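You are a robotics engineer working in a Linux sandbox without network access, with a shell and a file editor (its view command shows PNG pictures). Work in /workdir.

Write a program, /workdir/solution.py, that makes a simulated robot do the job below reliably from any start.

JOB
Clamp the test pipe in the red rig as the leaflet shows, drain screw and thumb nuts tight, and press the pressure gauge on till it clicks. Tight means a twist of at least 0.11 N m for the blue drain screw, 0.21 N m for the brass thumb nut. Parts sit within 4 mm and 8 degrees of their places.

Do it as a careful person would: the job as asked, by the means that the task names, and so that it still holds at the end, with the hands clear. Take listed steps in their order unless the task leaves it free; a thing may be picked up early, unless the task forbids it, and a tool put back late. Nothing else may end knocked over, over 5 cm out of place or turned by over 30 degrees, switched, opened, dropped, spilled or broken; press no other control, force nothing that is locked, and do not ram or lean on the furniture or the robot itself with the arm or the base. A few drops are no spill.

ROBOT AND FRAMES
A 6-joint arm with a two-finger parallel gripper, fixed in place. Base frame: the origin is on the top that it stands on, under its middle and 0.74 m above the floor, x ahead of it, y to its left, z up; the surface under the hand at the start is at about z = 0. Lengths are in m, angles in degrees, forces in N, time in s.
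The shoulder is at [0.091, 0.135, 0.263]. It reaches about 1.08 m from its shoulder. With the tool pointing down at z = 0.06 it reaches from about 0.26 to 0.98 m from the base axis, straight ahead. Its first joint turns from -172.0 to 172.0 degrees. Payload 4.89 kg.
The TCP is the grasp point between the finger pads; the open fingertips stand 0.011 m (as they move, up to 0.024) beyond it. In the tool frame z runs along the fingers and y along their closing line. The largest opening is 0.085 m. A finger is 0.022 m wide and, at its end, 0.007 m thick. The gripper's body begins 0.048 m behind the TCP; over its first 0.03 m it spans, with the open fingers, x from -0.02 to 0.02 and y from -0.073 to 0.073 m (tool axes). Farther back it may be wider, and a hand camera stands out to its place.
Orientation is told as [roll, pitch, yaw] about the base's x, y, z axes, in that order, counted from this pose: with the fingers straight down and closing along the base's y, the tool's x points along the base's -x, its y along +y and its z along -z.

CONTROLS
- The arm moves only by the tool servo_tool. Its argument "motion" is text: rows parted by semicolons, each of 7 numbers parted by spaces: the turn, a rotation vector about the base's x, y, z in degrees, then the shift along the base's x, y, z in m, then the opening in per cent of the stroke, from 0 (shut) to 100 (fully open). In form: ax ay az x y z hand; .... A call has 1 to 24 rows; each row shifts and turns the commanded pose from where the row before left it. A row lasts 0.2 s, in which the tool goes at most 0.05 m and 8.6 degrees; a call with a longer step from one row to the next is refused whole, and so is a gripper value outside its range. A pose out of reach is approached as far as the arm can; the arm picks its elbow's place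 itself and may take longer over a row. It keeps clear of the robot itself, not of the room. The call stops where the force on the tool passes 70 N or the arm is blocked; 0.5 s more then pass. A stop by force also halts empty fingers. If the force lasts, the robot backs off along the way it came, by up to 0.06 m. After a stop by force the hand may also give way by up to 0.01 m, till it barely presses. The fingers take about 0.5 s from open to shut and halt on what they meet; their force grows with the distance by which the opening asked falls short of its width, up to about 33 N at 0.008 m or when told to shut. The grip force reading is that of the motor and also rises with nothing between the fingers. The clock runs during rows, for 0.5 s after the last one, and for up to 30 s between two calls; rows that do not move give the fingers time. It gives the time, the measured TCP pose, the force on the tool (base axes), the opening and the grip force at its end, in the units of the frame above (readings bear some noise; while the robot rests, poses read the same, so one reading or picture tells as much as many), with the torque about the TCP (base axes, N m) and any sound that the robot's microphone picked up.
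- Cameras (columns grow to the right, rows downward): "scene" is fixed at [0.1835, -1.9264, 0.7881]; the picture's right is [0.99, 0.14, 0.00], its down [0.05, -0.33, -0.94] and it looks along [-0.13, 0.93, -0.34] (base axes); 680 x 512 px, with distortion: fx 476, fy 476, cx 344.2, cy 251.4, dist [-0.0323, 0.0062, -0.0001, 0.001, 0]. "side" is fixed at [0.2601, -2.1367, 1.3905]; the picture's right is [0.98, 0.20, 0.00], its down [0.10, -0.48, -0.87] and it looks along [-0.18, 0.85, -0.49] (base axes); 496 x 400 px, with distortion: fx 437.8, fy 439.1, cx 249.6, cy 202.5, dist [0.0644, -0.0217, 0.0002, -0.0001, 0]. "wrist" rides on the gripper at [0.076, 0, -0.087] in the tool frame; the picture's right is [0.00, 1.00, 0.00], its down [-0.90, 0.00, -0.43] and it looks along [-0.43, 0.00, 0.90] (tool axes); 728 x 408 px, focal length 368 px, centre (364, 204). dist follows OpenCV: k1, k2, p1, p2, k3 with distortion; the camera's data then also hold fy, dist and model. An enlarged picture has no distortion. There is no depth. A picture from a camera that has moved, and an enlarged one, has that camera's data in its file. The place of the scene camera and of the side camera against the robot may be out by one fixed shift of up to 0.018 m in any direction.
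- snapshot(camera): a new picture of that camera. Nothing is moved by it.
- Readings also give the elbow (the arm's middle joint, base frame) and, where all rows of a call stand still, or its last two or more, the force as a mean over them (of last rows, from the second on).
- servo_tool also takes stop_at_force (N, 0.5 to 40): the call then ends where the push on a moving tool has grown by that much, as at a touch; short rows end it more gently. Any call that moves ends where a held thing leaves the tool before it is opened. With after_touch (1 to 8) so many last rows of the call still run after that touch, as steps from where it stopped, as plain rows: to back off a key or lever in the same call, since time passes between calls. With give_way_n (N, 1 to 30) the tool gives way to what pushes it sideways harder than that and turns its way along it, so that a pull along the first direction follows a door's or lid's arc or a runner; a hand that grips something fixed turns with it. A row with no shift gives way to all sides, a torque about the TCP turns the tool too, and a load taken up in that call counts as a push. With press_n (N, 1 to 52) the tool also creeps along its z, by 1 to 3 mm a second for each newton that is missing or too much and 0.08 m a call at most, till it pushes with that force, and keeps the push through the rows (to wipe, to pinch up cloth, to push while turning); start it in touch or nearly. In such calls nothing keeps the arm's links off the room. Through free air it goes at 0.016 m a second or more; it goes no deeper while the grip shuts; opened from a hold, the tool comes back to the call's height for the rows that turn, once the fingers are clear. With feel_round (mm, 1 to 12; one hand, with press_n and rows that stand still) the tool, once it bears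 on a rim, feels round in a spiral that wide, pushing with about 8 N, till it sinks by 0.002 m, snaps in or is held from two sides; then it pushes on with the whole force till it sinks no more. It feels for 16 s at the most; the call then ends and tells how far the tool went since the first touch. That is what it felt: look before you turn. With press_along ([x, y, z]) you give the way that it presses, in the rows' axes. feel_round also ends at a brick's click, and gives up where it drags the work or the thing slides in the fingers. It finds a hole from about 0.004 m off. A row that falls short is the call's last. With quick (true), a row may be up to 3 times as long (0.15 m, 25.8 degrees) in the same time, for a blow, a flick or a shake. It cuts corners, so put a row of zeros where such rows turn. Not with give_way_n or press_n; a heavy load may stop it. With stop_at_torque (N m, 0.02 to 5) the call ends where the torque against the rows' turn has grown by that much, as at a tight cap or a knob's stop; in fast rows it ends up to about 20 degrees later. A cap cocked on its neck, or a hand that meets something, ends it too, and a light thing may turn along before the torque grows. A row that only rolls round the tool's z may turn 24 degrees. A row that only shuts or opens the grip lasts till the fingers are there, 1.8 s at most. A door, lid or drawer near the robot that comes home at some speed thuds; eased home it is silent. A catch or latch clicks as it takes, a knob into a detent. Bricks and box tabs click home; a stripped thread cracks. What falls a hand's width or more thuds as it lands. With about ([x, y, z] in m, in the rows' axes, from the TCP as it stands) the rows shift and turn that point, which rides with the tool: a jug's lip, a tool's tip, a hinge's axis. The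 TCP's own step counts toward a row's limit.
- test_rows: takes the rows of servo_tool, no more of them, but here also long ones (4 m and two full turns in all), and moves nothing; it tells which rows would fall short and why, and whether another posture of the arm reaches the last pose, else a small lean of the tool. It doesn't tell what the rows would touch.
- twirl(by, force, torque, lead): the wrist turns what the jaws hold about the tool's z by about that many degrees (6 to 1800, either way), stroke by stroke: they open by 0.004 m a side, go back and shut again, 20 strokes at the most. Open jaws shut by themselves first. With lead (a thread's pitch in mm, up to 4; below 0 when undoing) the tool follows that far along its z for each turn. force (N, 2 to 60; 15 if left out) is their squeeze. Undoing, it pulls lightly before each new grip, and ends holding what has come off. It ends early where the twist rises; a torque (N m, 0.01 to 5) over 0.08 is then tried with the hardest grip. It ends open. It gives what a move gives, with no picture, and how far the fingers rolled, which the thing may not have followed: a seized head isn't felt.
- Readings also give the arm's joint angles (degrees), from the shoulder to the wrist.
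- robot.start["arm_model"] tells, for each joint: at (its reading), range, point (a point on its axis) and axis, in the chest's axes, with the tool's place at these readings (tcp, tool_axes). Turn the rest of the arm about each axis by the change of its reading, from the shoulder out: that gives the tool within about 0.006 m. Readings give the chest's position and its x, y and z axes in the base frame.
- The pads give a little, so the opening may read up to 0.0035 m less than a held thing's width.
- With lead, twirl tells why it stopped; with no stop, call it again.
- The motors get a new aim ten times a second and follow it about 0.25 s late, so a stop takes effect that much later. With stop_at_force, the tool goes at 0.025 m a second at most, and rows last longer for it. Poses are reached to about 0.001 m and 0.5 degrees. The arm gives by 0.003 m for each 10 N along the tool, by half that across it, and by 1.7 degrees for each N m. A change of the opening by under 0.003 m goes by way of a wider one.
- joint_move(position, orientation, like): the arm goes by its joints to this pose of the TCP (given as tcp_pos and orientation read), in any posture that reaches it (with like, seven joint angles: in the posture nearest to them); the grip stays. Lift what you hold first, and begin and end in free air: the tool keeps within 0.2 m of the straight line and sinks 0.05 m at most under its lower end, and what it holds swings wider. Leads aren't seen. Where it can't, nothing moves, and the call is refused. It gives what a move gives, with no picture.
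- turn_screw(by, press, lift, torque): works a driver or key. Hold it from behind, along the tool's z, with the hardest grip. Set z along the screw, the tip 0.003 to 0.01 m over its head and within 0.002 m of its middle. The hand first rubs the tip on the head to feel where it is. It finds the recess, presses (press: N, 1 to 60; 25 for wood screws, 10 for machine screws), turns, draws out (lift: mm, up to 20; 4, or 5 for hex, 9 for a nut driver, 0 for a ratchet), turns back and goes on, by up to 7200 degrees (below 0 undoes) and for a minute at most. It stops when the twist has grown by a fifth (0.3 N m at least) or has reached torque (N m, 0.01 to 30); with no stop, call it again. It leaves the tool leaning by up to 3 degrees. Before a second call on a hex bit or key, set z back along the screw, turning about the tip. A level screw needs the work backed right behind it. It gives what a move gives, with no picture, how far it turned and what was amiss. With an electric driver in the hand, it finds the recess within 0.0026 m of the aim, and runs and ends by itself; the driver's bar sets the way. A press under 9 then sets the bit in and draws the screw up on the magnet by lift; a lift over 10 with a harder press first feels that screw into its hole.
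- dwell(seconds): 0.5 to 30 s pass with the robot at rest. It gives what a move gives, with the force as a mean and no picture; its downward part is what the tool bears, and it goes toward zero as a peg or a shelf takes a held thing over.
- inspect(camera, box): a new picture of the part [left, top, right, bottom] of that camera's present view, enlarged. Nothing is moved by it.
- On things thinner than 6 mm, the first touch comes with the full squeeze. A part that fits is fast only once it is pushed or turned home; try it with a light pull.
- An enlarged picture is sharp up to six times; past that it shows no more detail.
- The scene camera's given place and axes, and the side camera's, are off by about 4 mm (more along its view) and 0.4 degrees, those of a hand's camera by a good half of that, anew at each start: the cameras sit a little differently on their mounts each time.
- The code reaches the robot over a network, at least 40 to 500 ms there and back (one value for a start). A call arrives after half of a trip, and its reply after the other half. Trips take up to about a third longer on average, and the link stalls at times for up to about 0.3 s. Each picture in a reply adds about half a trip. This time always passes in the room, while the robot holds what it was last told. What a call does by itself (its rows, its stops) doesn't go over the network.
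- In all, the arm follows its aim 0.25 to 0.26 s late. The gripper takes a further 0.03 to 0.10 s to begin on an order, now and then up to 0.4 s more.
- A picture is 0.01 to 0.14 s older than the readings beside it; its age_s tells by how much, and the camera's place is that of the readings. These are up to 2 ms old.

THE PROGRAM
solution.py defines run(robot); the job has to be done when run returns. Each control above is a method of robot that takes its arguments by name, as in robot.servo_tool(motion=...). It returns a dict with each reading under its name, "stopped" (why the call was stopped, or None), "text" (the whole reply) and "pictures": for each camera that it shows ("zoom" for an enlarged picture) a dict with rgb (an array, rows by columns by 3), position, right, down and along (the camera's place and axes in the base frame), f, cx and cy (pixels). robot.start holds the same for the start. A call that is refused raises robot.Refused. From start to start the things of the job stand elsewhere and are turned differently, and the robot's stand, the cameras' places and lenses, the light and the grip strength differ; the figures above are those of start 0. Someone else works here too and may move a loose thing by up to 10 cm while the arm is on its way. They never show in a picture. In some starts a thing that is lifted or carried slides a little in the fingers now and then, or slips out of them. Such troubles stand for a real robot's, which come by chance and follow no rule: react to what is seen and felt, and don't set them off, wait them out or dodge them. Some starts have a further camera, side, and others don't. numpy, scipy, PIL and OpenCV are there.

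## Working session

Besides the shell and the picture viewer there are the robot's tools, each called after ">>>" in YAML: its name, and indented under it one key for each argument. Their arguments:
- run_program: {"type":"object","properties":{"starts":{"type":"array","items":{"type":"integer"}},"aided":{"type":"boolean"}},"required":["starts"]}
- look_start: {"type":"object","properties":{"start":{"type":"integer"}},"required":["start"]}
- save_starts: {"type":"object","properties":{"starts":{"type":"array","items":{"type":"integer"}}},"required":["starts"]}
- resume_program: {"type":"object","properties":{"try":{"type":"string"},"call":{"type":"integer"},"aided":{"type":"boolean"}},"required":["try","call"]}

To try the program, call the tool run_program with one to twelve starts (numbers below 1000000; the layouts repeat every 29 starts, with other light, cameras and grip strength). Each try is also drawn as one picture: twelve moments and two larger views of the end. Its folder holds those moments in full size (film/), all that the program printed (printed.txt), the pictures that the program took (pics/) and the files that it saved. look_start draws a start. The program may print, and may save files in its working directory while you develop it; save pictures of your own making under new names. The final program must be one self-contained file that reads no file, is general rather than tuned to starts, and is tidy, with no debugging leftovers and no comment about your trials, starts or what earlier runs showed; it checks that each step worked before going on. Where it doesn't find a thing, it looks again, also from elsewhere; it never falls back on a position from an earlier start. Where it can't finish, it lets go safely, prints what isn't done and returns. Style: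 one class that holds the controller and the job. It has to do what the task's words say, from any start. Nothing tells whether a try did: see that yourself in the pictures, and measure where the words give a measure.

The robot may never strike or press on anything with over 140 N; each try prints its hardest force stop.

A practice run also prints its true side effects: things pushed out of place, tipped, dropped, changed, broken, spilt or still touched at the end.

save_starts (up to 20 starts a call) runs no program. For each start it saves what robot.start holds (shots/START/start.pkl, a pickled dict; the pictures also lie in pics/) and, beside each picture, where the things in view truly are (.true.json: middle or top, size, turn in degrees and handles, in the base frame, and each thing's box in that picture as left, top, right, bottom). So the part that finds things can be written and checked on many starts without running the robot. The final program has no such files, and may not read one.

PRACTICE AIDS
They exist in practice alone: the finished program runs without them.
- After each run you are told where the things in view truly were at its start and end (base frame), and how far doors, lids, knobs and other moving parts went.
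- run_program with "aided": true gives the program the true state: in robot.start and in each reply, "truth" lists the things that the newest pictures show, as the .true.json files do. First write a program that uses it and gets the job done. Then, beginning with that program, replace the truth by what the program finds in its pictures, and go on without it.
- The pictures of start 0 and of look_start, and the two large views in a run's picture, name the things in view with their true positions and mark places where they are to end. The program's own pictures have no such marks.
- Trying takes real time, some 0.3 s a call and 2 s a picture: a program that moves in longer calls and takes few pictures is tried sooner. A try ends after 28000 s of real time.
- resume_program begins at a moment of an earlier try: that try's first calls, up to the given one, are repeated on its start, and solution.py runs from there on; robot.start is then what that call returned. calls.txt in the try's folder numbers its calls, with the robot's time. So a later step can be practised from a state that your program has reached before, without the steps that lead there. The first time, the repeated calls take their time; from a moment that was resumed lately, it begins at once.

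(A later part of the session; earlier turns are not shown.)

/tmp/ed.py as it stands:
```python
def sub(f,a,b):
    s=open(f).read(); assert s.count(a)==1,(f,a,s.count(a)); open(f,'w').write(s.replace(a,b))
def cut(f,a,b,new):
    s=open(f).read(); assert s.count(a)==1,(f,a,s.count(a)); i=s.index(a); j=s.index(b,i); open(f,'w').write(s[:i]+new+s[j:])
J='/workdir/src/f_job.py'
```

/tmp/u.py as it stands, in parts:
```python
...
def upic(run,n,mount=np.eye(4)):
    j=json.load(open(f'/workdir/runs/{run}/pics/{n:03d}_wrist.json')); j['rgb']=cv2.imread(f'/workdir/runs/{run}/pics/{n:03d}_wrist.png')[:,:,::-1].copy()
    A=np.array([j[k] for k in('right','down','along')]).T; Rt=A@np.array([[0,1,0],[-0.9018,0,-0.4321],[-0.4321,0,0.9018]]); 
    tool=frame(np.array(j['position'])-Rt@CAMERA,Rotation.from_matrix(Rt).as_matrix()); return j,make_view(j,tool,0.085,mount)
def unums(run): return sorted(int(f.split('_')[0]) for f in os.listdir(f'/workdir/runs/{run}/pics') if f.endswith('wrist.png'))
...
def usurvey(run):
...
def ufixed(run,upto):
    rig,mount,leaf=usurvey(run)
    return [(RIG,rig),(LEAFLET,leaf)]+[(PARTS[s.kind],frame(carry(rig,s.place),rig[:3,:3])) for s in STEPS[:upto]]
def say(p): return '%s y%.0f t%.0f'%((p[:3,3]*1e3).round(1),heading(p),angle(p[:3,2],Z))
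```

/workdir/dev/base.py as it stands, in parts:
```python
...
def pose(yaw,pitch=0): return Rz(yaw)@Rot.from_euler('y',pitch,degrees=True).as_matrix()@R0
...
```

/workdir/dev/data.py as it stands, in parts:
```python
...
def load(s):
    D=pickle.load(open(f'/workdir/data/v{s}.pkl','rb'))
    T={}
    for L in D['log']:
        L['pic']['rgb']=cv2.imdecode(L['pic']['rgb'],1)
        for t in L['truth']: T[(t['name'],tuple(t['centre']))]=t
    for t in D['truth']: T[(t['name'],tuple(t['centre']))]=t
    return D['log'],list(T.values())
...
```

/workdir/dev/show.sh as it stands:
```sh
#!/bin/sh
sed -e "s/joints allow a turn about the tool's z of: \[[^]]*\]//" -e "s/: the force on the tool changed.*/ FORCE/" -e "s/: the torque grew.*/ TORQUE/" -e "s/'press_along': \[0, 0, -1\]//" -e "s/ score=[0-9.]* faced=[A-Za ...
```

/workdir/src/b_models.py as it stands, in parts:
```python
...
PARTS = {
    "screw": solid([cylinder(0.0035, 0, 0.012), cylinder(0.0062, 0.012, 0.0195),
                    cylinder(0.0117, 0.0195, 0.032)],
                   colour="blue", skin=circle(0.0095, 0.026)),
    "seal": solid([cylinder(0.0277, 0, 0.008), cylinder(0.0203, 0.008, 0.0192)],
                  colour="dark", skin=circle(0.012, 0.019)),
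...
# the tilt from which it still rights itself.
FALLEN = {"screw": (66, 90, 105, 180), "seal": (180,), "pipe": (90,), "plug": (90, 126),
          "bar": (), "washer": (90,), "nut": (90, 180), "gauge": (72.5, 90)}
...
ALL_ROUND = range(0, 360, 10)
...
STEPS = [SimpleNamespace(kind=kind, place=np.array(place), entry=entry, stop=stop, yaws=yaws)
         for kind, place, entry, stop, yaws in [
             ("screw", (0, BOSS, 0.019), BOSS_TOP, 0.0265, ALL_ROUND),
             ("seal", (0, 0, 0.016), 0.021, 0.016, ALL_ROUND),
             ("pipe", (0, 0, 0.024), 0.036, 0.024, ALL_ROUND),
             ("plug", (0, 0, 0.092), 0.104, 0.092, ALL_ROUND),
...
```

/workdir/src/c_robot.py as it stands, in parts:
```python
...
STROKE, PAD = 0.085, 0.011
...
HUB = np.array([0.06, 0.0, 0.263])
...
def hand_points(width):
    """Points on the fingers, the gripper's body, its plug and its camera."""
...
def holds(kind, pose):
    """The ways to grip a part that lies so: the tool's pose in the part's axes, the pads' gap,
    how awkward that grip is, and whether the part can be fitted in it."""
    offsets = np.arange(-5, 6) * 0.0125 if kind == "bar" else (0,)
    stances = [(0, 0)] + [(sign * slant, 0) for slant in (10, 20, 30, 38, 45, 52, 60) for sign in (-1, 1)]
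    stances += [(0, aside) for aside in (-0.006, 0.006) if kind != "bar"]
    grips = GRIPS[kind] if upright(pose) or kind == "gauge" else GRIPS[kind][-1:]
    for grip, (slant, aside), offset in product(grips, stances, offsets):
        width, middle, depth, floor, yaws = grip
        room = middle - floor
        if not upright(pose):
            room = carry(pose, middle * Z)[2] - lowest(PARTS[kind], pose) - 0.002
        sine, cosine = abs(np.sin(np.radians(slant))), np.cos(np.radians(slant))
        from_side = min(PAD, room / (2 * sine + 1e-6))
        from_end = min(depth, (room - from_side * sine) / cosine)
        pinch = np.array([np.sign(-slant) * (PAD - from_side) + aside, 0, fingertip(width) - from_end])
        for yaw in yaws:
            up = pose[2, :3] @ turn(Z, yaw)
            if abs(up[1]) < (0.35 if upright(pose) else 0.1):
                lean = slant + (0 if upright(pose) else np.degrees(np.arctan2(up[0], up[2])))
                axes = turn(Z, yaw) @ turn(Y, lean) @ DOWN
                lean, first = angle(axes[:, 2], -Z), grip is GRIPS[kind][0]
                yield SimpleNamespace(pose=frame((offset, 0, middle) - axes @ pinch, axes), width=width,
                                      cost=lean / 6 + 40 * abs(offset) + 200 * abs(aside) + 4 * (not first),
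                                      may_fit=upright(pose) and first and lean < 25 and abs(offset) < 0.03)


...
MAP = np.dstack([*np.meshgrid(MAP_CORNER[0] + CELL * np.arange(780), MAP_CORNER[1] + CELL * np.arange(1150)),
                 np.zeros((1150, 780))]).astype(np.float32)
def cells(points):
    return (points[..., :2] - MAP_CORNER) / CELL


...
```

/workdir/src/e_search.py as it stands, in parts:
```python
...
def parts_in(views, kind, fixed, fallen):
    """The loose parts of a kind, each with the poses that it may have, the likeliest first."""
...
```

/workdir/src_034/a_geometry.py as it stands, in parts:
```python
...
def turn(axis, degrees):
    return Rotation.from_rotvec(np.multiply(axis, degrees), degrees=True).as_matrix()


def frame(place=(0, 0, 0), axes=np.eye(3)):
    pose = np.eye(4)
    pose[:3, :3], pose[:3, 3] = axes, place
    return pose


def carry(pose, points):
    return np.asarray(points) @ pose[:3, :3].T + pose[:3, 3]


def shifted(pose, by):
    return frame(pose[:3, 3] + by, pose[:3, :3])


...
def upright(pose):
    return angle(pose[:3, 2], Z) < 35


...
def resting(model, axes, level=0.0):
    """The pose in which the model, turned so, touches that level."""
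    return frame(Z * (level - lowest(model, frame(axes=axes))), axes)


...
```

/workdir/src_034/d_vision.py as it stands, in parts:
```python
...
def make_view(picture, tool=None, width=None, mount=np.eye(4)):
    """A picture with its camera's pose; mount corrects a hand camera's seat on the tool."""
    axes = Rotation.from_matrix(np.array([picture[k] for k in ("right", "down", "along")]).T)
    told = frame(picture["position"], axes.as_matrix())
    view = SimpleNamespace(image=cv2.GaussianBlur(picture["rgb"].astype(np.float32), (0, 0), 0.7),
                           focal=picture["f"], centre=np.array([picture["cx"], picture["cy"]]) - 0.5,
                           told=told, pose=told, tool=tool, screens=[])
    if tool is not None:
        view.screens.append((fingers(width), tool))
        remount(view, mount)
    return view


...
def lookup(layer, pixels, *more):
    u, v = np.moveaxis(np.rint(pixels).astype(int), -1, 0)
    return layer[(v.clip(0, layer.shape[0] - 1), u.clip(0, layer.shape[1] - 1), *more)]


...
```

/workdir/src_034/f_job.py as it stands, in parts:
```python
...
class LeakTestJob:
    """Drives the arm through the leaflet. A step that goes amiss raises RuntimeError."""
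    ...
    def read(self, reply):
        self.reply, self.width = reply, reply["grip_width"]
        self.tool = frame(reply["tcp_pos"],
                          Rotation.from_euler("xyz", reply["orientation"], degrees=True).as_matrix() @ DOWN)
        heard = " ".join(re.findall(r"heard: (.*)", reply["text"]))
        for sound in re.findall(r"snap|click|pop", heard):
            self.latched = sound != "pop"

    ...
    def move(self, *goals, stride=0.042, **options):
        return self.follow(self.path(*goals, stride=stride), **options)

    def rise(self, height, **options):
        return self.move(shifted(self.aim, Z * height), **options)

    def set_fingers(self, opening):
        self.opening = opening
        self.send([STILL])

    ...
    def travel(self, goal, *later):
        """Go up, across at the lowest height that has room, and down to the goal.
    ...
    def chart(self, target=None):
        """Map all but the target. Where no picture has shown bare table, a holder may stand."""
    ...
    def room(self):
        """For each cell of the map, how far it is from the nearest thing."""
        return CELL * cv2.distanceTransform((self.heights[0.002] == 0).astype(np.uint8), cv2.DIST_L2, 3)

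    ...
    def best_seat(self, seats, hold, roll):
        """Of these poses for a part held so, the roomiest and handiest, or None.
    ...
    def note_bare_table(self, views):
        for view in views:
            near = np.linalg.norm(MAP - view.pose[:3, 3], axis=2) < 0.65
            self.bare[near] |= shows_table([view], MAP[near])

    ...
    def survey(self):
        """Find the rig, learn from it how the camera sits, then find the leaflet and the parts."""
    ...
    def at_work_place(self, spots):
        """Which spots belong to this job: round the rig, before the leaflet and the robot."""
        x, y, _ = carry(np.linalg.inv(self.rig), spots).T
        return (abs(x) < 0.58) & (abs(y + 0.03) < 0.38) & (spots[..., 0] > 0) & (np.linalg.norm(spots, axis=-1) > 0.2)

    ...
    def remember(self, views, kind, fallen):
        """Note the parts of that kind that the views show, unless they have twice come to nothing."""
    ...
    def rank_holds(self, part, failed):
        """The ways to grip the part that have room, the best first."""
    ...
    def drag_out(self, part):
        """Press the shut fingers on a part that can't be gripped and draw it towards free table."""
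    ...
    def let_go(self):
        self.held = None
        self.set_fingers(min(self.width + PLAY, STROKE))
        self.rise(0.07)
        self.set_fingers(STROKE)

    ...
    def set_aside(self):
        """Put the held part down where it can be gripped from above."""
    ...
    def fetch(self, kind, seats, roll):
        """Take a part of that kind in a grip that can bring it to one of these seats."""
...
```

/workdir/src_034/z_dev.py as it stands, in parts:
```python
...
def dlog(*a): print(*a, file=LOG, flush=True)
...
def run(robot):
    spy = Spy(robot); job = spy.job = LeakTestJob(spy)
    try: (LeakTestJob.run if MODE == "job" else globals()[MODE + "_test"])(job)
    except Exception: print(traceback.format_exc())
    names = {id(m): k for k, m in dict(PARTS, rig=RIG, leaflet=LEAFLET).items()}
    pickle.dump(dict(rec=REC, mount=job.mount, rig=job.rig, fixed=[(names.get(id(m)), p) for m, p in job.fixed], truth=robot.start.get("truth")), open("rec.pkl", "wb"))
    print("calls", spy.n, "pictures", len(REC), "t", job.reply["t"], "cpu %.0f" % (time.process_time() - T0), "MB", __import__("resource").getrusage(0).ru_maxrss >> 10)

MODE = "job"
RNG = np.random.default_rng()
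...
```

View /workdir/view/s2.png

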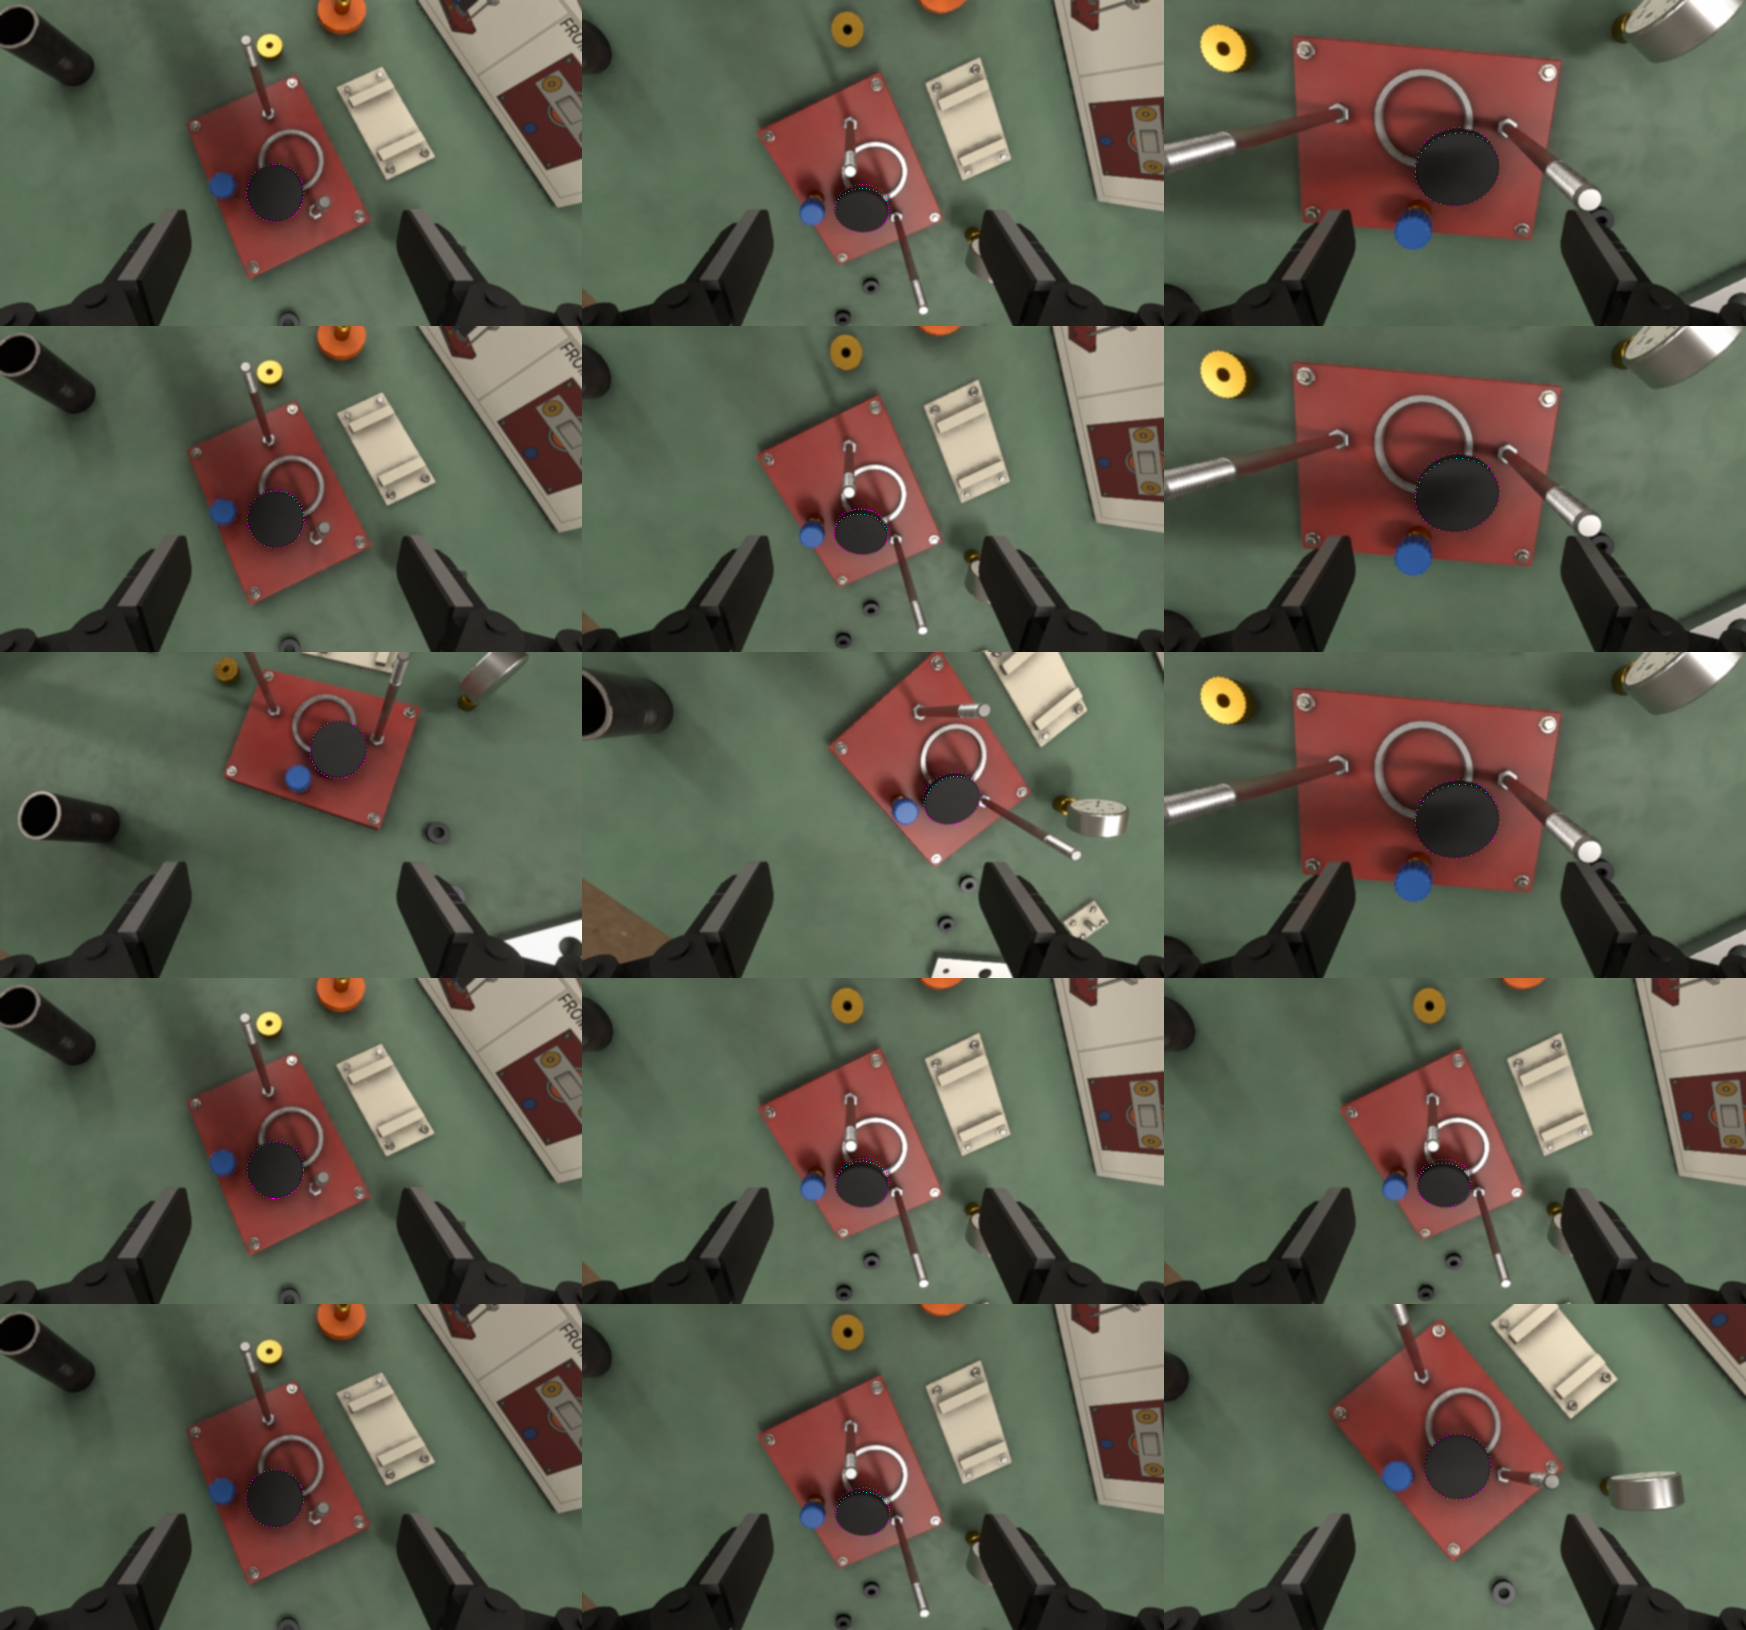

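```bash
cd /workdir; export OMP_NUM_THREADS=1 OPENBLAS_NUM_THREADS=1; cat >> /tmp/u.py <<'E'
def ujob(run,upto,nmax):
    rig,mount,leaf=usurvey(run)
    job=LeakTestJob(SimpleNamespace(start=pickle.load(open('/workdir/shots/0/start.pkl','rb')))); job.rig=rig; job.mount=mount; job.fixed=ufixed(run,upto)
    N=[n for n in unums(run) if 0<n<=nmax]; vs=[upic(run,n,mount)[1] for n in N]; job.note_bare_table(vs); job.tool=job.aim=vs[-1].tool
    return job,vs
E
cat > /tmp/b.py <<'E'
exec(open('/tmp/u.py').read())
r='034_start113'; job,vs=ujob(r,1,160)
for k in ('pipe','gauge','plug','nut','washer','bar'): job.remember(vs[:9],k,False)
part=parts_in([upic(r,n,job.mount)[1] for n in (160,164,167)],'seal',job.fixed,True)[0]; job.loose.append(part); print(say(part.pose))
o=job.rank_holds(part,[]); print(len(o),[(round(h.cost,1),say(part.pose@h.pose)) for h in o[:6]])
calls=[]
job.travel=lambda *a: calls.append(a) or False
print(job.drag_out(part),len(calls))
E
python /tmp/b.py
python - <<'E'
exec(open('/tmp/ed.py').read())
sub('/workdir/src/c_robot.py','if abs(up[1]) < (0.35 if upright(pose) else 0.1):','if abs(up[1]) < (0.35 if abs(up[2]) > 0.8 else 0.1):')
E
python /tmp/b.py
```

```text
[ 393.2 -590.5   38.5] y180 t165
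2 [(np.float64(36.0), '[ 392.2 -593.9   46.6] y59 t159'), (np.float64(36.5), '[ 392.2 -593.9   46.6] y-121 t159')]
False 0
[ 393.2 -590.5   38.5] y180 t165
41 [(np.float64(30.9), '[ 389.  -594.7   45.5] y24 t148'), (np.float64(31.3), '[ 389.  -594.7   45.5] y-156 t148'), (np.float64(31.6), '[ 389.8 -595.2   45.5] y-145 t149'), (np.float64(31.9), '[ 389.8 -595.2   45.5] y35 t149'), (np.float64(32.1), '[ 389.6 -593.2   46.3] y-175 t156'), (np.float64(32.2), '[ 390.5 -595.4   45.6] y46 t149')]
False 0
```

```bash
cd /workdir; export OMP_NUM_THREADS=1 OPENBLAS_NUM_THREADS=1; python - <<'E'
import glob,re,collections
C=collections.defaultdict(set)
for f in sorted(glob.glob('runs/*/log.txt')):
    kind=None
    for l in open(f):
        m=re.match(r'\.*look_round (\w+)',l)
        if m: kind=m.group(1)
        if '=> look_round' in l and 'TRUE' in l:
            for pos,y,t in re.findall(r"\('\(([^)]*)\)', ([-\d.]+), ([-\d.]+)\)",l.split('TRUE')[1]):
                p=[round(float(x)/10) for x in pos.split()]
                C[kind].add((f.split('/')[1],p[0],p[1],round(float(t))))
for k,v in C.items(): print(k,sorted(collections.Counter(x[3] for x in v).items()))
E
```

```text
screw [(0, 7), (54, 1), (65, 18), (66, 5), (78, 1), (90, 23), (92, 1), (104, 1), (180, 11)]
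seal [(0, 9), (29, 1), (180, 2)]
gauge [(0, 11), (72, 1), (79, 1), (84, 1), (90, 9), (94, 1)]
plug [(0, 8)]
pipe [(0, 16), (79, 1), (90, 15), (180, 1)]
nut [(0, 49), (90, 5), (119, 1), (142, 1), (180, 9)]
bar [(0, 14), (2, 1), (3, 1), (4, 1), (5, 1), (6, 2), (15, 1), (17, 1), (180, 1)]
washer [(0, 40), (90, 2), (180, 4)]
```

```bash
cd /workdir; export OMP_NUM_THREADS=1 OPENBLAS_NUM_THREADS=1; python - <<'E'
exec(open('/tmp/ed.py').read())
import json
sub('/workdir/src/b_models.py','"plug": (90, 126)','"plug": (59, 90, 126)')
sig=[json.load(open(f'runs/034_start{s}/pics/000_scene.json'))['position'] for s in (111,113)]; print(sig)
s=open('src/z_dev.py').read()
s=s.replace('try: (LeakTestJob.run if MODE == "job" else','try: (LeakTestJob.run if MODE == "job" or any(np.allclose(robot.start["pictures"]["scene"]["position"], p, atol=2e-4) for p in %r) else'%(sig,))
s=s[:s.rindex('MODE = "job"')]+'''def topple(self, kind):
    dlog("DROP", kind); self.chart(); hold = self.held.hold
    spots = MAP[::10, ::10].reshape(-1, 3).astype(float)
    spots = spots[self.at_work_place(spots) & (spots[:, 0] > 0.25)]
    worth = np.minimum(lookup(self.room(), cells(spots)), 0.1) - np.maximum(abs(np.linalg.norm(spots - HUB * (1, 1, 0), axis=1) - 0.58) - 0.1, 0)
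    for _ in range(60):
        spot = spots[np.argsort(-worth)[RNG.integers(6)]]
        tilt = RNG.uniform(*dict(plug=(55, 72), gauge=(35, 65), seal=(60, 75), nut=(40, 70))[kind]) * RNG.choice([-1, 1])
        rest = resting(PARTS[kind], turn(hold.pose[:3, 1], tilt))
        dip = -carry(rest @ hold.pose, hand_points(hold.width))[:, 2].min()
        rest = shifted(rest, Z * (max(dip + 0.003, 0) + RNG.uniform(0.003, 0.02)))
        seat = self.best_seat([frame(spot, turn(Z, yaw)) @ rest for yaw in ALL_ROUND], hold, 90)
        if seat is not None and self.travel(shifted(seat @ hold.pose, Z * 0.095), seat @ hold.pose):
            self.move(seat @ hold.pose, stride=0.005, stop_at_force=5); dlog("DROP tilt", tilt); break
    self.lost_at[kind] = self.tool[:3, 3]; self.let_go()
def topple_test(self):
    self.survey()
    for kind in ("plug", "gauge", "plug", "gauge", "nut"):
        self.dev_kind = kind; step = [s for s in STEPS if s.kind == kind][0]
        seats = [frame(carry(self.rig, step.place), self.rig[:3, :3] @ turn(Z, yaw)) for yaw in step.yaws]
        dlog("CASE", kind)
        try:
            self.fetch(kind, seats, 0); topple(self, kind)
            if kind == "nut": self.loose = [p for p in self.loose if p.kind != kind]
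            self.fetch(kind, seats, 0); dlog("RECOVERED", kind); print("RECOVERED", kind); self.set_aside()
        except RuntimeError as e:
            dlog("FAILED", kind, e); print("FAILED", kind, e)
            self.held = None; self.set_fingers(STROKE); self.rise(0.05)
MODE = "topple"
'''
open('src/z_dev.py','w').write(s)
E
cat dev/build.sh; dev/build.sh; python -c "import solution"
```

```text
[[0.0618, -1.3706, 1.0025], [0.3802, -1.9979, 0.9185]]
#!/bin/sh
cd /workdir
if [ "$1" = final ]; then cat src/[a-f]_*.py > solution.py; else cat src/[a-z]_*.py > solution.py; fi
python3 -m py_compile solution.py && wc -l solution.py
1739 solution.py
```

>>> run_program:
  starts: [111,113,2,7,14,21]
  aided: true

```text
start 111: the program ran to its end; ended at 696 s after 358 calls; force stops 0; side effects: none; picture: runs/035_start111/film.png
truly, at the start (base frame, m): black seal middle [0.311, -0.169, 0.01], turned 81.0 degrees; test pipe middle [0.197, -0.295, 0.04], turned 4.0 degrees; orange plug middle [0.354, -0.297, 0.026], turned -16.0 degrees; clamp bar middle [0.492, -0.562, 0.006], turned 26.0 degrees; black washer middle [0.249, -0.575, 0.004], turned 88.0 degrees; black washer middle [0.33, -0.585, 0.004], turned 121.0 degrees; blue drain screw middle [0.201, -0.545, 0.017], turned 2.0 degrees; brass thumb nut middle [0.588, -0.402, 0.008], turned 55.0 degrees; brass thumb nut middle [0.55, -0.467, 0.008], turned 43.0 degrees; pressure gauge middle [0.346, -0.713, 0.039], turned -40.0 degrees; leaflet middle [0.536, -0.158, 0.133], turned -45.0 degrees
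truly, at the end (base frame, m): black seal middle [0.361, -0.445, 0.026], turned -94.0 degrees; test pipe middle [0.361, -0.445, 0.064], turned 29.0 degrees; orange plug middle [0.361, -0.445, 0.118], turned -22.0 degrees; clamp bar middle [0.361, -0.445, 0.118], turned 135.0 degrees; black washer middle [0.402, -0.486, 0.128], turned 103.0 degrees; black washer middle [0.319, -0.404, 0.128], turned -5.0 degrees; blue drain screw middle [0.311, -0.495, 0.036], turned -144.0 degrees; brass thumb nut middle [0.402, -0.486, 0.14], turned 1.0 degrees; brass thumb nut middle [0.32, -0.404, 0.14], turned 47.0 degrees; pressure gauge middle [0.361, -0.445, 0.169], turned -45.0 degrees; leaflet middle [0.536, -0.158, 0.133], turned -45.0 degrees
screw: tight at 0.21 N m
nut: tight at 0.26 and 0.52 N m
The pipe is clamped and the gauge is on.
calls 358 pictures 41 t 695.6 cpu 63 MB 357

start 113: the program ran to its end; ended at 860 s after 451 calls; force stops 0; side effects: none; picture: runs/035_start113/film.png
truly, at the start (base frame, m): black seal middle [0.184, -0.447, 0.01], turned 171.0 degrees; test pipe middle [0.104, -0.528, 0.04], turned 100.0 degrees; orange plug middle [0.389, -0.361, 0.026], turned -144.0 degrees; clamp bar middle [0.498, -0.841, 0.006], turned -7.0 degrees; black washer middle [0.449, -0.704, 0.004], turned -138.0 degrees; black washer middle [0.431, -0.764, 0.004], turned -89.0 degrees; blue drain screw middle [0.433, -0.508, 0.017], turned 142.0 degrees; brass thumb nut middle [0.664, -0.844, 0.008], turned 73.0 degrees; brass thumb nut middle [0.325, -0.431, 0.008], turned -27.0 degrees; pressure gauge middle [0.544, -0.595, 0.039], turned -167.0 degrees
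truly, at the end (base frame, m): black seal middle [0.396, -0.552, 0.026], turned 16.0 degrees; test pipe middle [0.395, -0.552, 0.064], turned 145.0 degrees; orange plug middle [0.395, -0.552, 0.118], turned -151.0 degrees; clamp bar middle [0.396, -0.551, 0.117], turned -46.0 degrees; black washer middle [0.436, -0.593, 0.127], turned -162.0 degrees; black washer middle [0.354, -0.511, 0.127], turned -131.0 degrees; blue drain screw middle [0.346, -0.601, 0.036], turned -12.0 degrees; brass thumb nut middle [0.437, -0.593, 0.139], turned -165.0 degrees; brass thumb nut middle [0.355, -0.511, 0.139], turned -129.0 degrees; pressure gauge middle [0.395, -0.552, 0.168], turned -45.0 degrees; leaflet middle [0.587, -0.287, 0.133], turned -44.0 degrees
screw: tight at 0.22 N m
nut: tight at 0.27 and 0.35 N m
The pipe is clamped and the gauge is on.
calls 451 pictures 51 t 860.3 cpu 76 MB 334

start 2: the program ran to its end; ended at 828 s after 391 calls; force stops 0; side effects: none; picture: runs/035_start2/film.png
truly, at the start (base frame, m): black seal middle [0.196, -0.476, 0.01], turned 8.0 degrees; test pipe middle [0.24, -0.285, 0.04], turned -25.0 degrees; orange plug middle [0.354, -0.19, 0.026], turned 101.0 degrees; clamp bar middle [0.482, -0.386, 0.015], turned -53.0 degrees; black washer middle [0.42, -0.584, 0.004], turned 112.0 degrees; black washer middle [0.257, -0.384, 0.004], turned -147.0 degrees; blue drain screw middle [0.311, -0.307, 0.017], turned 20.0 degrees; brass thumb nut middle [0.564, -0.428, 0.008], turned 117.0 degrees; brass thumb nut middle [0.383, -0.278, 0.008], turned -24.0 degrees; pressure gauge middle [0.294, -0.538, 0.039], turned -156.0 degrees; leaflet middle [0.602, -0.198, 0.133], turned -50.0 degrees
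truly, at the end (base frame, m): black seal middle [0.196, -0.476, 0.01], turned 8.0 degrees; test pipe middle [0.24, -0.285, 0.04], turned -25.0 degrees; orange plug middle [0.26, -0.63, 0.026], turned -103.0 degrees; clamp bar middle [0.482, -0.386, 0.015], turned -53.0 degrees; black washer middle [0.42, -0.584, 0.004], turned 112.0 degrees; black washer middle [0.257, -0.384, 0.004], turned -147.0 degrees; blue drain screw middle [0.311, -0.307, 0.017], turned 20.0 degrees; brass thumb nut middle [0.521, -0.55, 0.008], turned -33.0 degrees; brass thumb nut middle [0.331, -0.567, 0.015], turned 76.0 degrees; pressure gauge middle [0.256, -0.505, 0.038], turned -130.0 degrees; leaflet middle [0.602, -0.198, 0.133], turned -50.0 degrees
RECOVERED plug
RECOVERED gauge
RECOVERED plug
FAILED gauge no gauge is to be found within reach
RECOVERED nut
calls 391 pictures 90 t 827.7 cpu 161 MB 395

start 7: the program ran to its end; ended at 586 s after 313 calls; force stops 0; side effects: none; picture: runs/035_start7/film.png
truly, at the start (base frame, m): black seal middle [0.2, -0.47, 0.01], turned -4.0 degrees; test pipe middle [0.296, -0.598, 0.04], turned 5.0 degrees; orange plug middle [0.375, -0.309, 0.026], turned -44.0 degrees; clamp bar middle [0.343, -0.106, 0.006], turned -171.0 degrees; black washer middle [0.612, -0.506, 0.004], turned -44.0 degrees; black washer middle [0.368, -0.667, 0.004], turned -159.0 degrees; blue drain screw middle [0.296, -0.287, 0.017], turned -98.0 degrees; brass thumb nut middle [0.621, -0.589, 0.008], turned -12.0 degrees; brass thumb nut middle [0.498, -0.624, 0.008], turned -103.0 degrees; pressure gauge middle [0.46, -0.575, 0.039], turned -164.0 degrees
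truly, at the end (base frame, m): black seal middle [0.2, -0.47, 0.01], turned -4.0 degrees; test pipe middle [0.296, -0.598, 0.04], turned 5.0 degrees; orange plug middle [0.26, -0.711, 0.026], turned 42.0 degrees; clamp bar middle [0.343, -0.106, 0.006], turned -171.0 degrees; black washer middle [0.612, -0.506, 0.004], turned -44.0 degrees; black washer middle [0.368, -0.667, 0.004], turned -159.0 degrees; blue drain screw middle [0.296, -0.287, 0.017], turned -98.0 degrees; brass thumb nut middle [0.54, -0.471, 0.008], turned 63.0 degrees; brass thumb nut middle [0.498, -0.624, 0.008], turned -103.0 degrees; pressure gauge middle [0.401, -0.29, 0.039], turned 30.0 degrees; leaflet middle [0.626, -0.275, 0.133], turned -47.0 degrees
RECOVERED plug
RECOVERED gauge
RECOVERED plug
RECOVERED gauge
RECOVERED nut
calls 313 pictures 54 t 586.4 cpu 87 MB 341

start 14: the program ran to its end; ended at 637 s after 333 calls; force stops 0; side effects: none; picture: runs/035_start14/film.png
truly, at the start (base frame, m): black seal middle [0.349, -0.596, 0.01], turned -65.0 degrees; test pipe middle [0.309, -0.236, 0.04], turned 4.0 degrees; orange plug middle [0.198, -0.279, 0.026], turned 104.0 degrees; clamp bar middle [0.487, -0.372, 0.016], turned -61.0 degrees; black washer middle [0.49, -0.438, 0.004], turned -141.0 degrees; black washer middle [0.556, -0.53, 0.004], turned 135.0 degrees; blue drain screw middle [0.329, -0.091, 0.017], turned -52.0 degrees; brass thumb nut middle [0.637, -0.485, 0.008], turned 163.0 degrees; brass thumb nut middle [0.589, -0.346, 0.008], turned 180.0 degrees; pressure gauge middle [0.499, -0.257, 0.039], turned -63.0 degrees
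truly, at the end (base frame, m): black seal middle [0.338, -0.583, 0.01], turned -64.0 degrees; test pipe middle [0.309, -0.236, 0.04], turned 4.0 degrees; orange plug middle [0.259, -0.67, 0.026], turned -137.0 degrees; clamp bar middle [0.487, -0.372, 0.016], turned -61.0 degrees; black washer middle [0.49, -0.438, 0.004], turned -141.0 degrees; black washer middle [0.556, -0.53, 0.004], turned 135.0 degrees; blue drain screw middle [0.329, -0.091, 0.017], turned -52.0 degrees; brass thumb nut middle [0.451, -0.536, 0.008], turned 99.0 degrees; brass thumb nut middle [0.699, -0.331, 0.008], turned 97.0 degrees; pressure gauge middle [0.305, -0.507, 0.038], turned 28.0 degrees; leaflet middle [0.525, -0.079, 0.133], turned -45.0 degrees
RECOVERED plug
RECOVERED gauge
RECOVERED plug
FAILED gauge no gauge is to be found within reach
RECOVERED nut
calls 333 pictures 68 t 636.7 cpu 124 MB 429

start 21: the program ran to its end; ended at 556 s after 283 calls; force stops 0; side effects: none; picture: runs/035_start21/film.png
truly, at the start (base frame, m): black seal middle [0.223, -0.544, 0.01], turned -65.0 degrees; test pipe middle [0.144, -0.248, 0.04], turned -53.0 degrees; orange plug middle [0.325, -0.296, 0.026], turned -144.0 degrees; clamp bar middle [0.652, -0.614, 0.013], turned -51.0 degrees; blue drain screw middle [0.28, -0.381, 0.017], turned -145.0 degrees; brass thumb nut middle [0.47, -0.629, 0.008], turned 99.0 degrees; brass thumb nut middle [0.552, -0.541, 0.008], turned 106.0 degrees; pressure gauge middle [0.649, -0.503, 0.039], turned 150.0 degrees
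truly, at the end (base frame, m): black seal middle [0.223, -0.544, 0.01], turned -65.0 degrees; test pipe middle [0.144, -0.248, 0.04], turned -53.0 degrees; orange plug middle [0.26, -0.67, 0.026], turned 97.0 degrees; clamp bar middle [0.652, -0.614, 0.013], turned -51.0 degrees; black washer middle [0.369, -0.212, 0.004], turned 165.0 degrees; blue drain screw middle [0.28, -0.381, 0.017], turned -145.0 degrees; brass thumb nut middle [0.47, -0.629, 0.008], turned 99.0 degrees; brass thumb nut middle [0.402, -0.289, 0.008], turned 11.0 degrees; pressure gauge middle [0.601, -0.469, 0.039], turned -140.0 degrees; leaflet middle [0.61, -0.233, 0.133], turned -45.0 degrees
RECOVERED plug
RECOVERED gauge
RECOVERED plug
RECOVERED gauge
RECOVERED nut
calls 283 pictures 47 t 556.4 cpu 79 MB 343
```

```bash
cd /workdir; cat dev/brief.sh; for s in 2 14; do echo == $s; awk '/^CASE gauge/{n++} n==2' runs/035_start$s/log.txt | awk '/^CASE nut/{exit} 1' | grep -v "^    #" | cut -c1-260 | head -70; done
```

```text
#!/bin/sh
/workdir/dev/show.sh "$1" | grep -E "^(CASE|DROP|RECOV|FAILED)|!!|=> (confirm|look_round|approach|grip|lift|regain|measure_hold|drag_out|face_gauge)|left the|test |heard" | sed -e 's/^\.*=> //' -e 's/ cpu[0-9]*//' -e 's/\.[0-9]\([ )]\)/\1/g' -e 's/ offset=0\(.000\)\?//' -e 's/approach {([^)]*)y[-0-9]* t[.0-9]*/hold/' -e 's/servo.*heard/heard/' | cut -c1-${2:-170}
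== 2
CASE gauge
fetch gauge [1] 0
.approach {kind=gauge pose=(520.0 -550.0 0.0)y-150 t0.0 score=1 faced=True} [1] 0 [0]
.=> approach {pose=(0.0 0.0 63.6)y180 t180.0 width=0.024 cost=0.008} direct cpu65
.confirm {kind=gauge pose=(520.0 -550.0 0.0)y-150 t0.0 score=1 faced=True}
.=> confirm True {kind=gauge pose=(520.8 -548.6 0.0)y-149 t0.0 score=1 faced=True} TRUE [('(521.0 -549.0 0.5)', -150.0, 0)] cpu66
.approach {kind=gauge pose=(520.8 -548.6 0.0)y-149 t0.0 score=1 faced=True} [1] 0 [0]
.=> approach {pose=(0.0 0.0 63.6)y180 t180.0 width=0.024 cost=0.002} direct cpu66
.grip {kind=gauge pose=(520.8 -548.6 0.0)y-149 t0.0 score=1 faced=True} {pose=(0.0 0.0 63.6)y180 t180.0 width=0.024 cost=0.002}
.=> grip True  cpu66
.lift
.=> lift True  cpu66
DROP gauge
DROP tilt -59.47034476262216
let_go
fetch gauge [1] 0
.look_round gauge (299.3 -535.1 65.5)
.=> look_round None  TRUE [('(256.0 -505.0 38.0)', -130.0, 169)] cpu71
.look_round gauge (325.5 -480.5 -0.0)
.=> look_round None  TRUE [('(256.0 -505.0 38.0)', -130.0, 169)] cpu77
.look_round gauge (184.0 -621.9 0.0)
.=> look_round None  TRUE [('(256.0 -505.0 38.0)', -130.0, 169)] cpu79
.look_round gauge (502.2 -657.4 -0.0)
.=> look_round None {kind=gauge pose=(619.7 -633.7 0.0)y134 t0.0 score=0.266 faced=False}[0] TRUE [('(256.0 -505.0 38.0)', -130.0, 169)] cpu83
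.face_gauge {kind=gauge pose=(619.7 -633.7 0.0)y134 t0.0 score=0.266 faced=False}
.=> face_gauge None {kind=gauge pose=(619.7 -633.7 0.0)y134 t0.0 score=0.266 faced=False} cpu83
.approach {kind=gauge pose=(619.7 -633.7 0.0)y134 t0.0 score=0.266 faced=False} [1] 0 [0]
.=> approach {pose=(0.0 0.0 63.6)y-0 t180.0 width=0.024 cost=0.203} aside cpu84
.confirm {kind=gauge pose=(619.7 -633.7 0.0)y134 t0.0 score=0.266 faced=False}
..look_round gauge (619.7 -633.7 0.0) [1]
..=> look_round None  TRUE [('(256.0 -505.0 38.0)', -130.0, 169)] cpu87
.=> confirm False {kind=gauge pose=(619.7 -633.7 0.0)y134 t0.0 score=0.266 faced=False} TRUE [('(256.0 -505.0 38.0)', -130.0, 169)] cpu87
.look_round gauge (299.3 -535.1 65.5)
.=> look_round None  TRUE [('(256.0 -505.0 38.0)', -130.0, 169)] cpu91
.look_round gauge (325.5 -480.5 -0.0)
.=> look_round None  TRUE [('(256.0 -505.0 38.0)', -130.0, 169)] cpu98
.look_round gauge (184.0 -621.9 0.0)
.=> look_round None  TRUE [('(256.0 -505.0 38.0)', -130.0, 169)] cpu100
.look_round gauge (502.2 -657.4 -0.0)
.=> look_round None {kind=gauge pose=(619.5 -634.2 0.0)y134 t0.0 score=0.252 faced=False}[0] TRUE [('(256.0 -505.0 38.0)', -130.0, 169)] cpu102
.face_gauge {kind=gauge pose=(619.5 -634.2 0.0)y134 t0.0 score=0.252 faced=False}
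.=> face_gauge None {kind=gauge pose=(619.5 -634.2 0.0)y134 t0.0 score=0.252 faced=False} cpu103
.approach {kind=gauge pose=(619.5 -634.2 0.0)y134 t0.0 score=0.252 faced=False} [1] 0 [0]
.=> approach {pose=(0.0 0.0 63.6)y-0 t180.0 width=0.024 cost=0.202} aside cpu103
.confirm {kind=gauge pose=(619.5 -634.2 0.0)y134 t0.0 score=0.252 faced=False}
..look_round gauge (619.5 -634.2 0.0) [1]
..=> look_round None  TRUE [('(256.0 -505.0 38.0)', -130.0, 169)] cpu106
.=> confirm False {kind=gauge pose=(619.5 -634.2 0.0)y134 t0.0 score=0.252 faced=False} TRUE [('(256.0 -505.0 38.0)', -130.0, 169)] cpu106
.look_round gauge (299.3 -535.1 65.5)
.=> look_round None  TRUE [('(256.0 -505.0 38.0)', -130.0, 169)] cpu113
.look_round gauge (325.5 -480.5 -0.0)
.=> look_round None  TRUE [('(256.0 -505.0 38.0)', -130.0, 169)] cpu119
.look_round gauge (184.0 -621.9 0.0)
.=> look_round None  TRUE [('(256.0 -505.0 38.0)', -130.0, 169)] cpu121
.look_round gauge (502.2 -657.4 -0.0)
.=> look_round None  TRUE [('(256.0 -505.0 38.0)', -130.0, 169)] cpu124
.look_round gauge (360.7 -798.7 -0.0)
.=> look_round None  TRUE [('(256.0 -505.0 38.0)', -130.0, 169)] cpu126
.look_round gauge (148.8 -303.6 0.0)
.=> look_round None  TRUE [('(256.0 -505.0 38.0)', -130.0, 169)] cpu130
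.look_round gauge (481.1 -325.0 -0.0)
.=> look_round None  TRUE [('(256.0 -505.0 38.0)', -130.0, 169)] cpu133
.look_round gauge (7.3 -445.0 0.0)
.=> look_round None  TRUE [('(256.0 -505.0 38.0)', -130.0, 169)] cpu135
.look_round gauge (657.8 -501.9 -0.0)
.=> look_round None  TRUE [('(256.0 -505.0 38.0)', -130.0, 169)] cpu139
.look_round gauge (304.5 -148.2 -0.0)
.=> look_round None  TRUE [('(256.0 -505.0 38.0)', -130.0, 169)] cpu142
.look_round gauge (678.9 -834.2 -0.0)
.=> look_round None  TRUE [('(256.0 -505.0 38.0)', -130.0, 169)] cpu144
== 14
CASE gauge
fetch gauge [1] 0
.approach {kind=gauge pose=(460.0 -550.0 0.0)y-160 t0.0 score=1 faced=True} [1] 0 [0]
.=> approach {pose=(0.0 0.0 63.6)y180 t180.0 width=0.024 cost=0.023} direct cpu57
.confirm {kind=gauge pose=(460.0 -550.0 0.0)y-160 t0.0 score=1 faced=True}
.=> confirm True {kind=gauge pose=(459.5 -548.1 -0.0)y-159 t0.0 score=1 faced=True} TRUE [('(460.0 -549.0 0.5)', -160.0, 0)] cpu57
.approach {kind=gauge pose=(459.5 -548.1 -0.0)y-159 t0.0 score=1 faced=True} [1] 0 [0]
.=> approach {pose=(0.0 0.0 63.6)y180 t180.0 width=0.024 cost=0.003} direct cpu57
.grip {kind=gauge pose=(459.5 -548.1 -0.0)y-159 t0.0 score=1 faced=True} {pose=(0.0 0.0 63.6)y180 t180.0 width=0.024 cost=0.003}
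.=> grip True  cpu57
.lift
.=> lift True  cpu57
DROP gauge
DROP tilt -63.15068437640185
let_go
fetch gauge [1] 0
.look_round gauge (315.1 -500.3 73.7)
.=> look_round None  TRUE [('(305.0 -507.0 38.0)', 28.0, 169)] cpu62
.look_round gauge (290.4 -444.7 0.0)
.=> look_round None {kind=gauge pose=(309.1 -550.0 10.5)y45 t90.0 score=0.316 faced=False}[90] TRUE [('(305.0 -507.0 38.0)', 28.0, 169)] cpu68
.approach {kind=gauge pose=(309.1 -550.0 10.5)y45 t90.0 score=0.316 faced=False} [1] 0 [0]
.=> approach None NONE cpu68
.drag_out {kind=gauge pose=(309.1 -550.0 10.5)y45 t90.0 score=0.316 faced=False}
..look_round gauge (310.7 -545.2 45.3) ()
..=> look_round None  TRUE [('(305.0 -507.0 38.0)', 28.0, 169)] cpu72
.=> drag_out True  cpu72
.look_round gauge (315.1 -500.3 73.7)
.=> look_round None  TRUE [('(305.0 -507.0 38.0)', 28.0, 169)] cpu78
.look_round gauge (290.4 -444.7 0.0)
.=> look_round None  TRUE [('(305.0 -507.0 38.0)', 28.0, 169)] cpu84
.look_round gauge (149.1 -586.3 -0.0)
.=> look_round None  TRUE [('(305.0 -507.0 38.0)', 28.0, 169)] cpu87
.look_round gauge (467.4 -621.2 -0.0)
.=> look_round None  TRUE [('(305.0 -507.0 38.0)', 28.0, 169)] cpu89
.look_round gauge (445.7 -288.9 0.0)
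.=> look_round None  TRUE [('(305.0 -507.0 38.0)', 28.0, 169)] cpu93
.look_round gauge (326.1 -762.8 -0.0)
.=> look_round None  TRUE [('(305.0 -507.0 38.0)', 28.0, 169)] cpu94
.look_round gauge (113.3 -268.2 0.0)
.=> look_round None  TRUE [('(305.0 -507.0 38.0)', 28.0, 169)] cpu100
.look_round gauge (622.7 -465.4 0.0)
.=> look_round None  TRUE [('(305.0 -507.0 38.0)', 28.0, 169)] cpu103
.look_round gauge (268.7 -112.4 0.0)
.=> look_round None  TRUE [('(305.0 -507.0 38.0)', 28.0, 169)] cpu107
.look_round gauge (644.4 -797.8 -0.0)
.=> look_round None  TRUE [('(305.0 -507.0 38.0)', 28.0, 169)] cpu108
.look_round gauge (503.2 -939.4 -0.0)
.=> look_round None  TRUE [('(305.0 -507.0 38.0)', 28.0, 169)] cpu110
.look_round gauge (799.7 -642.0 -0.0)
.=> look_round None  TRUE [('(305.0 -507.0 38.0)', 28.0, 169)] cpu112
.look_round gauge (315.1 -500.3 73.7)
.=> look_round None  TRUE [('(305.0 -507.0 38.0)', 28.0, 169)] cpu116
.!! fetch RuntimeError('no gauge is to be found within reach')
FAILED gauge no gauge is to be found within reach
```

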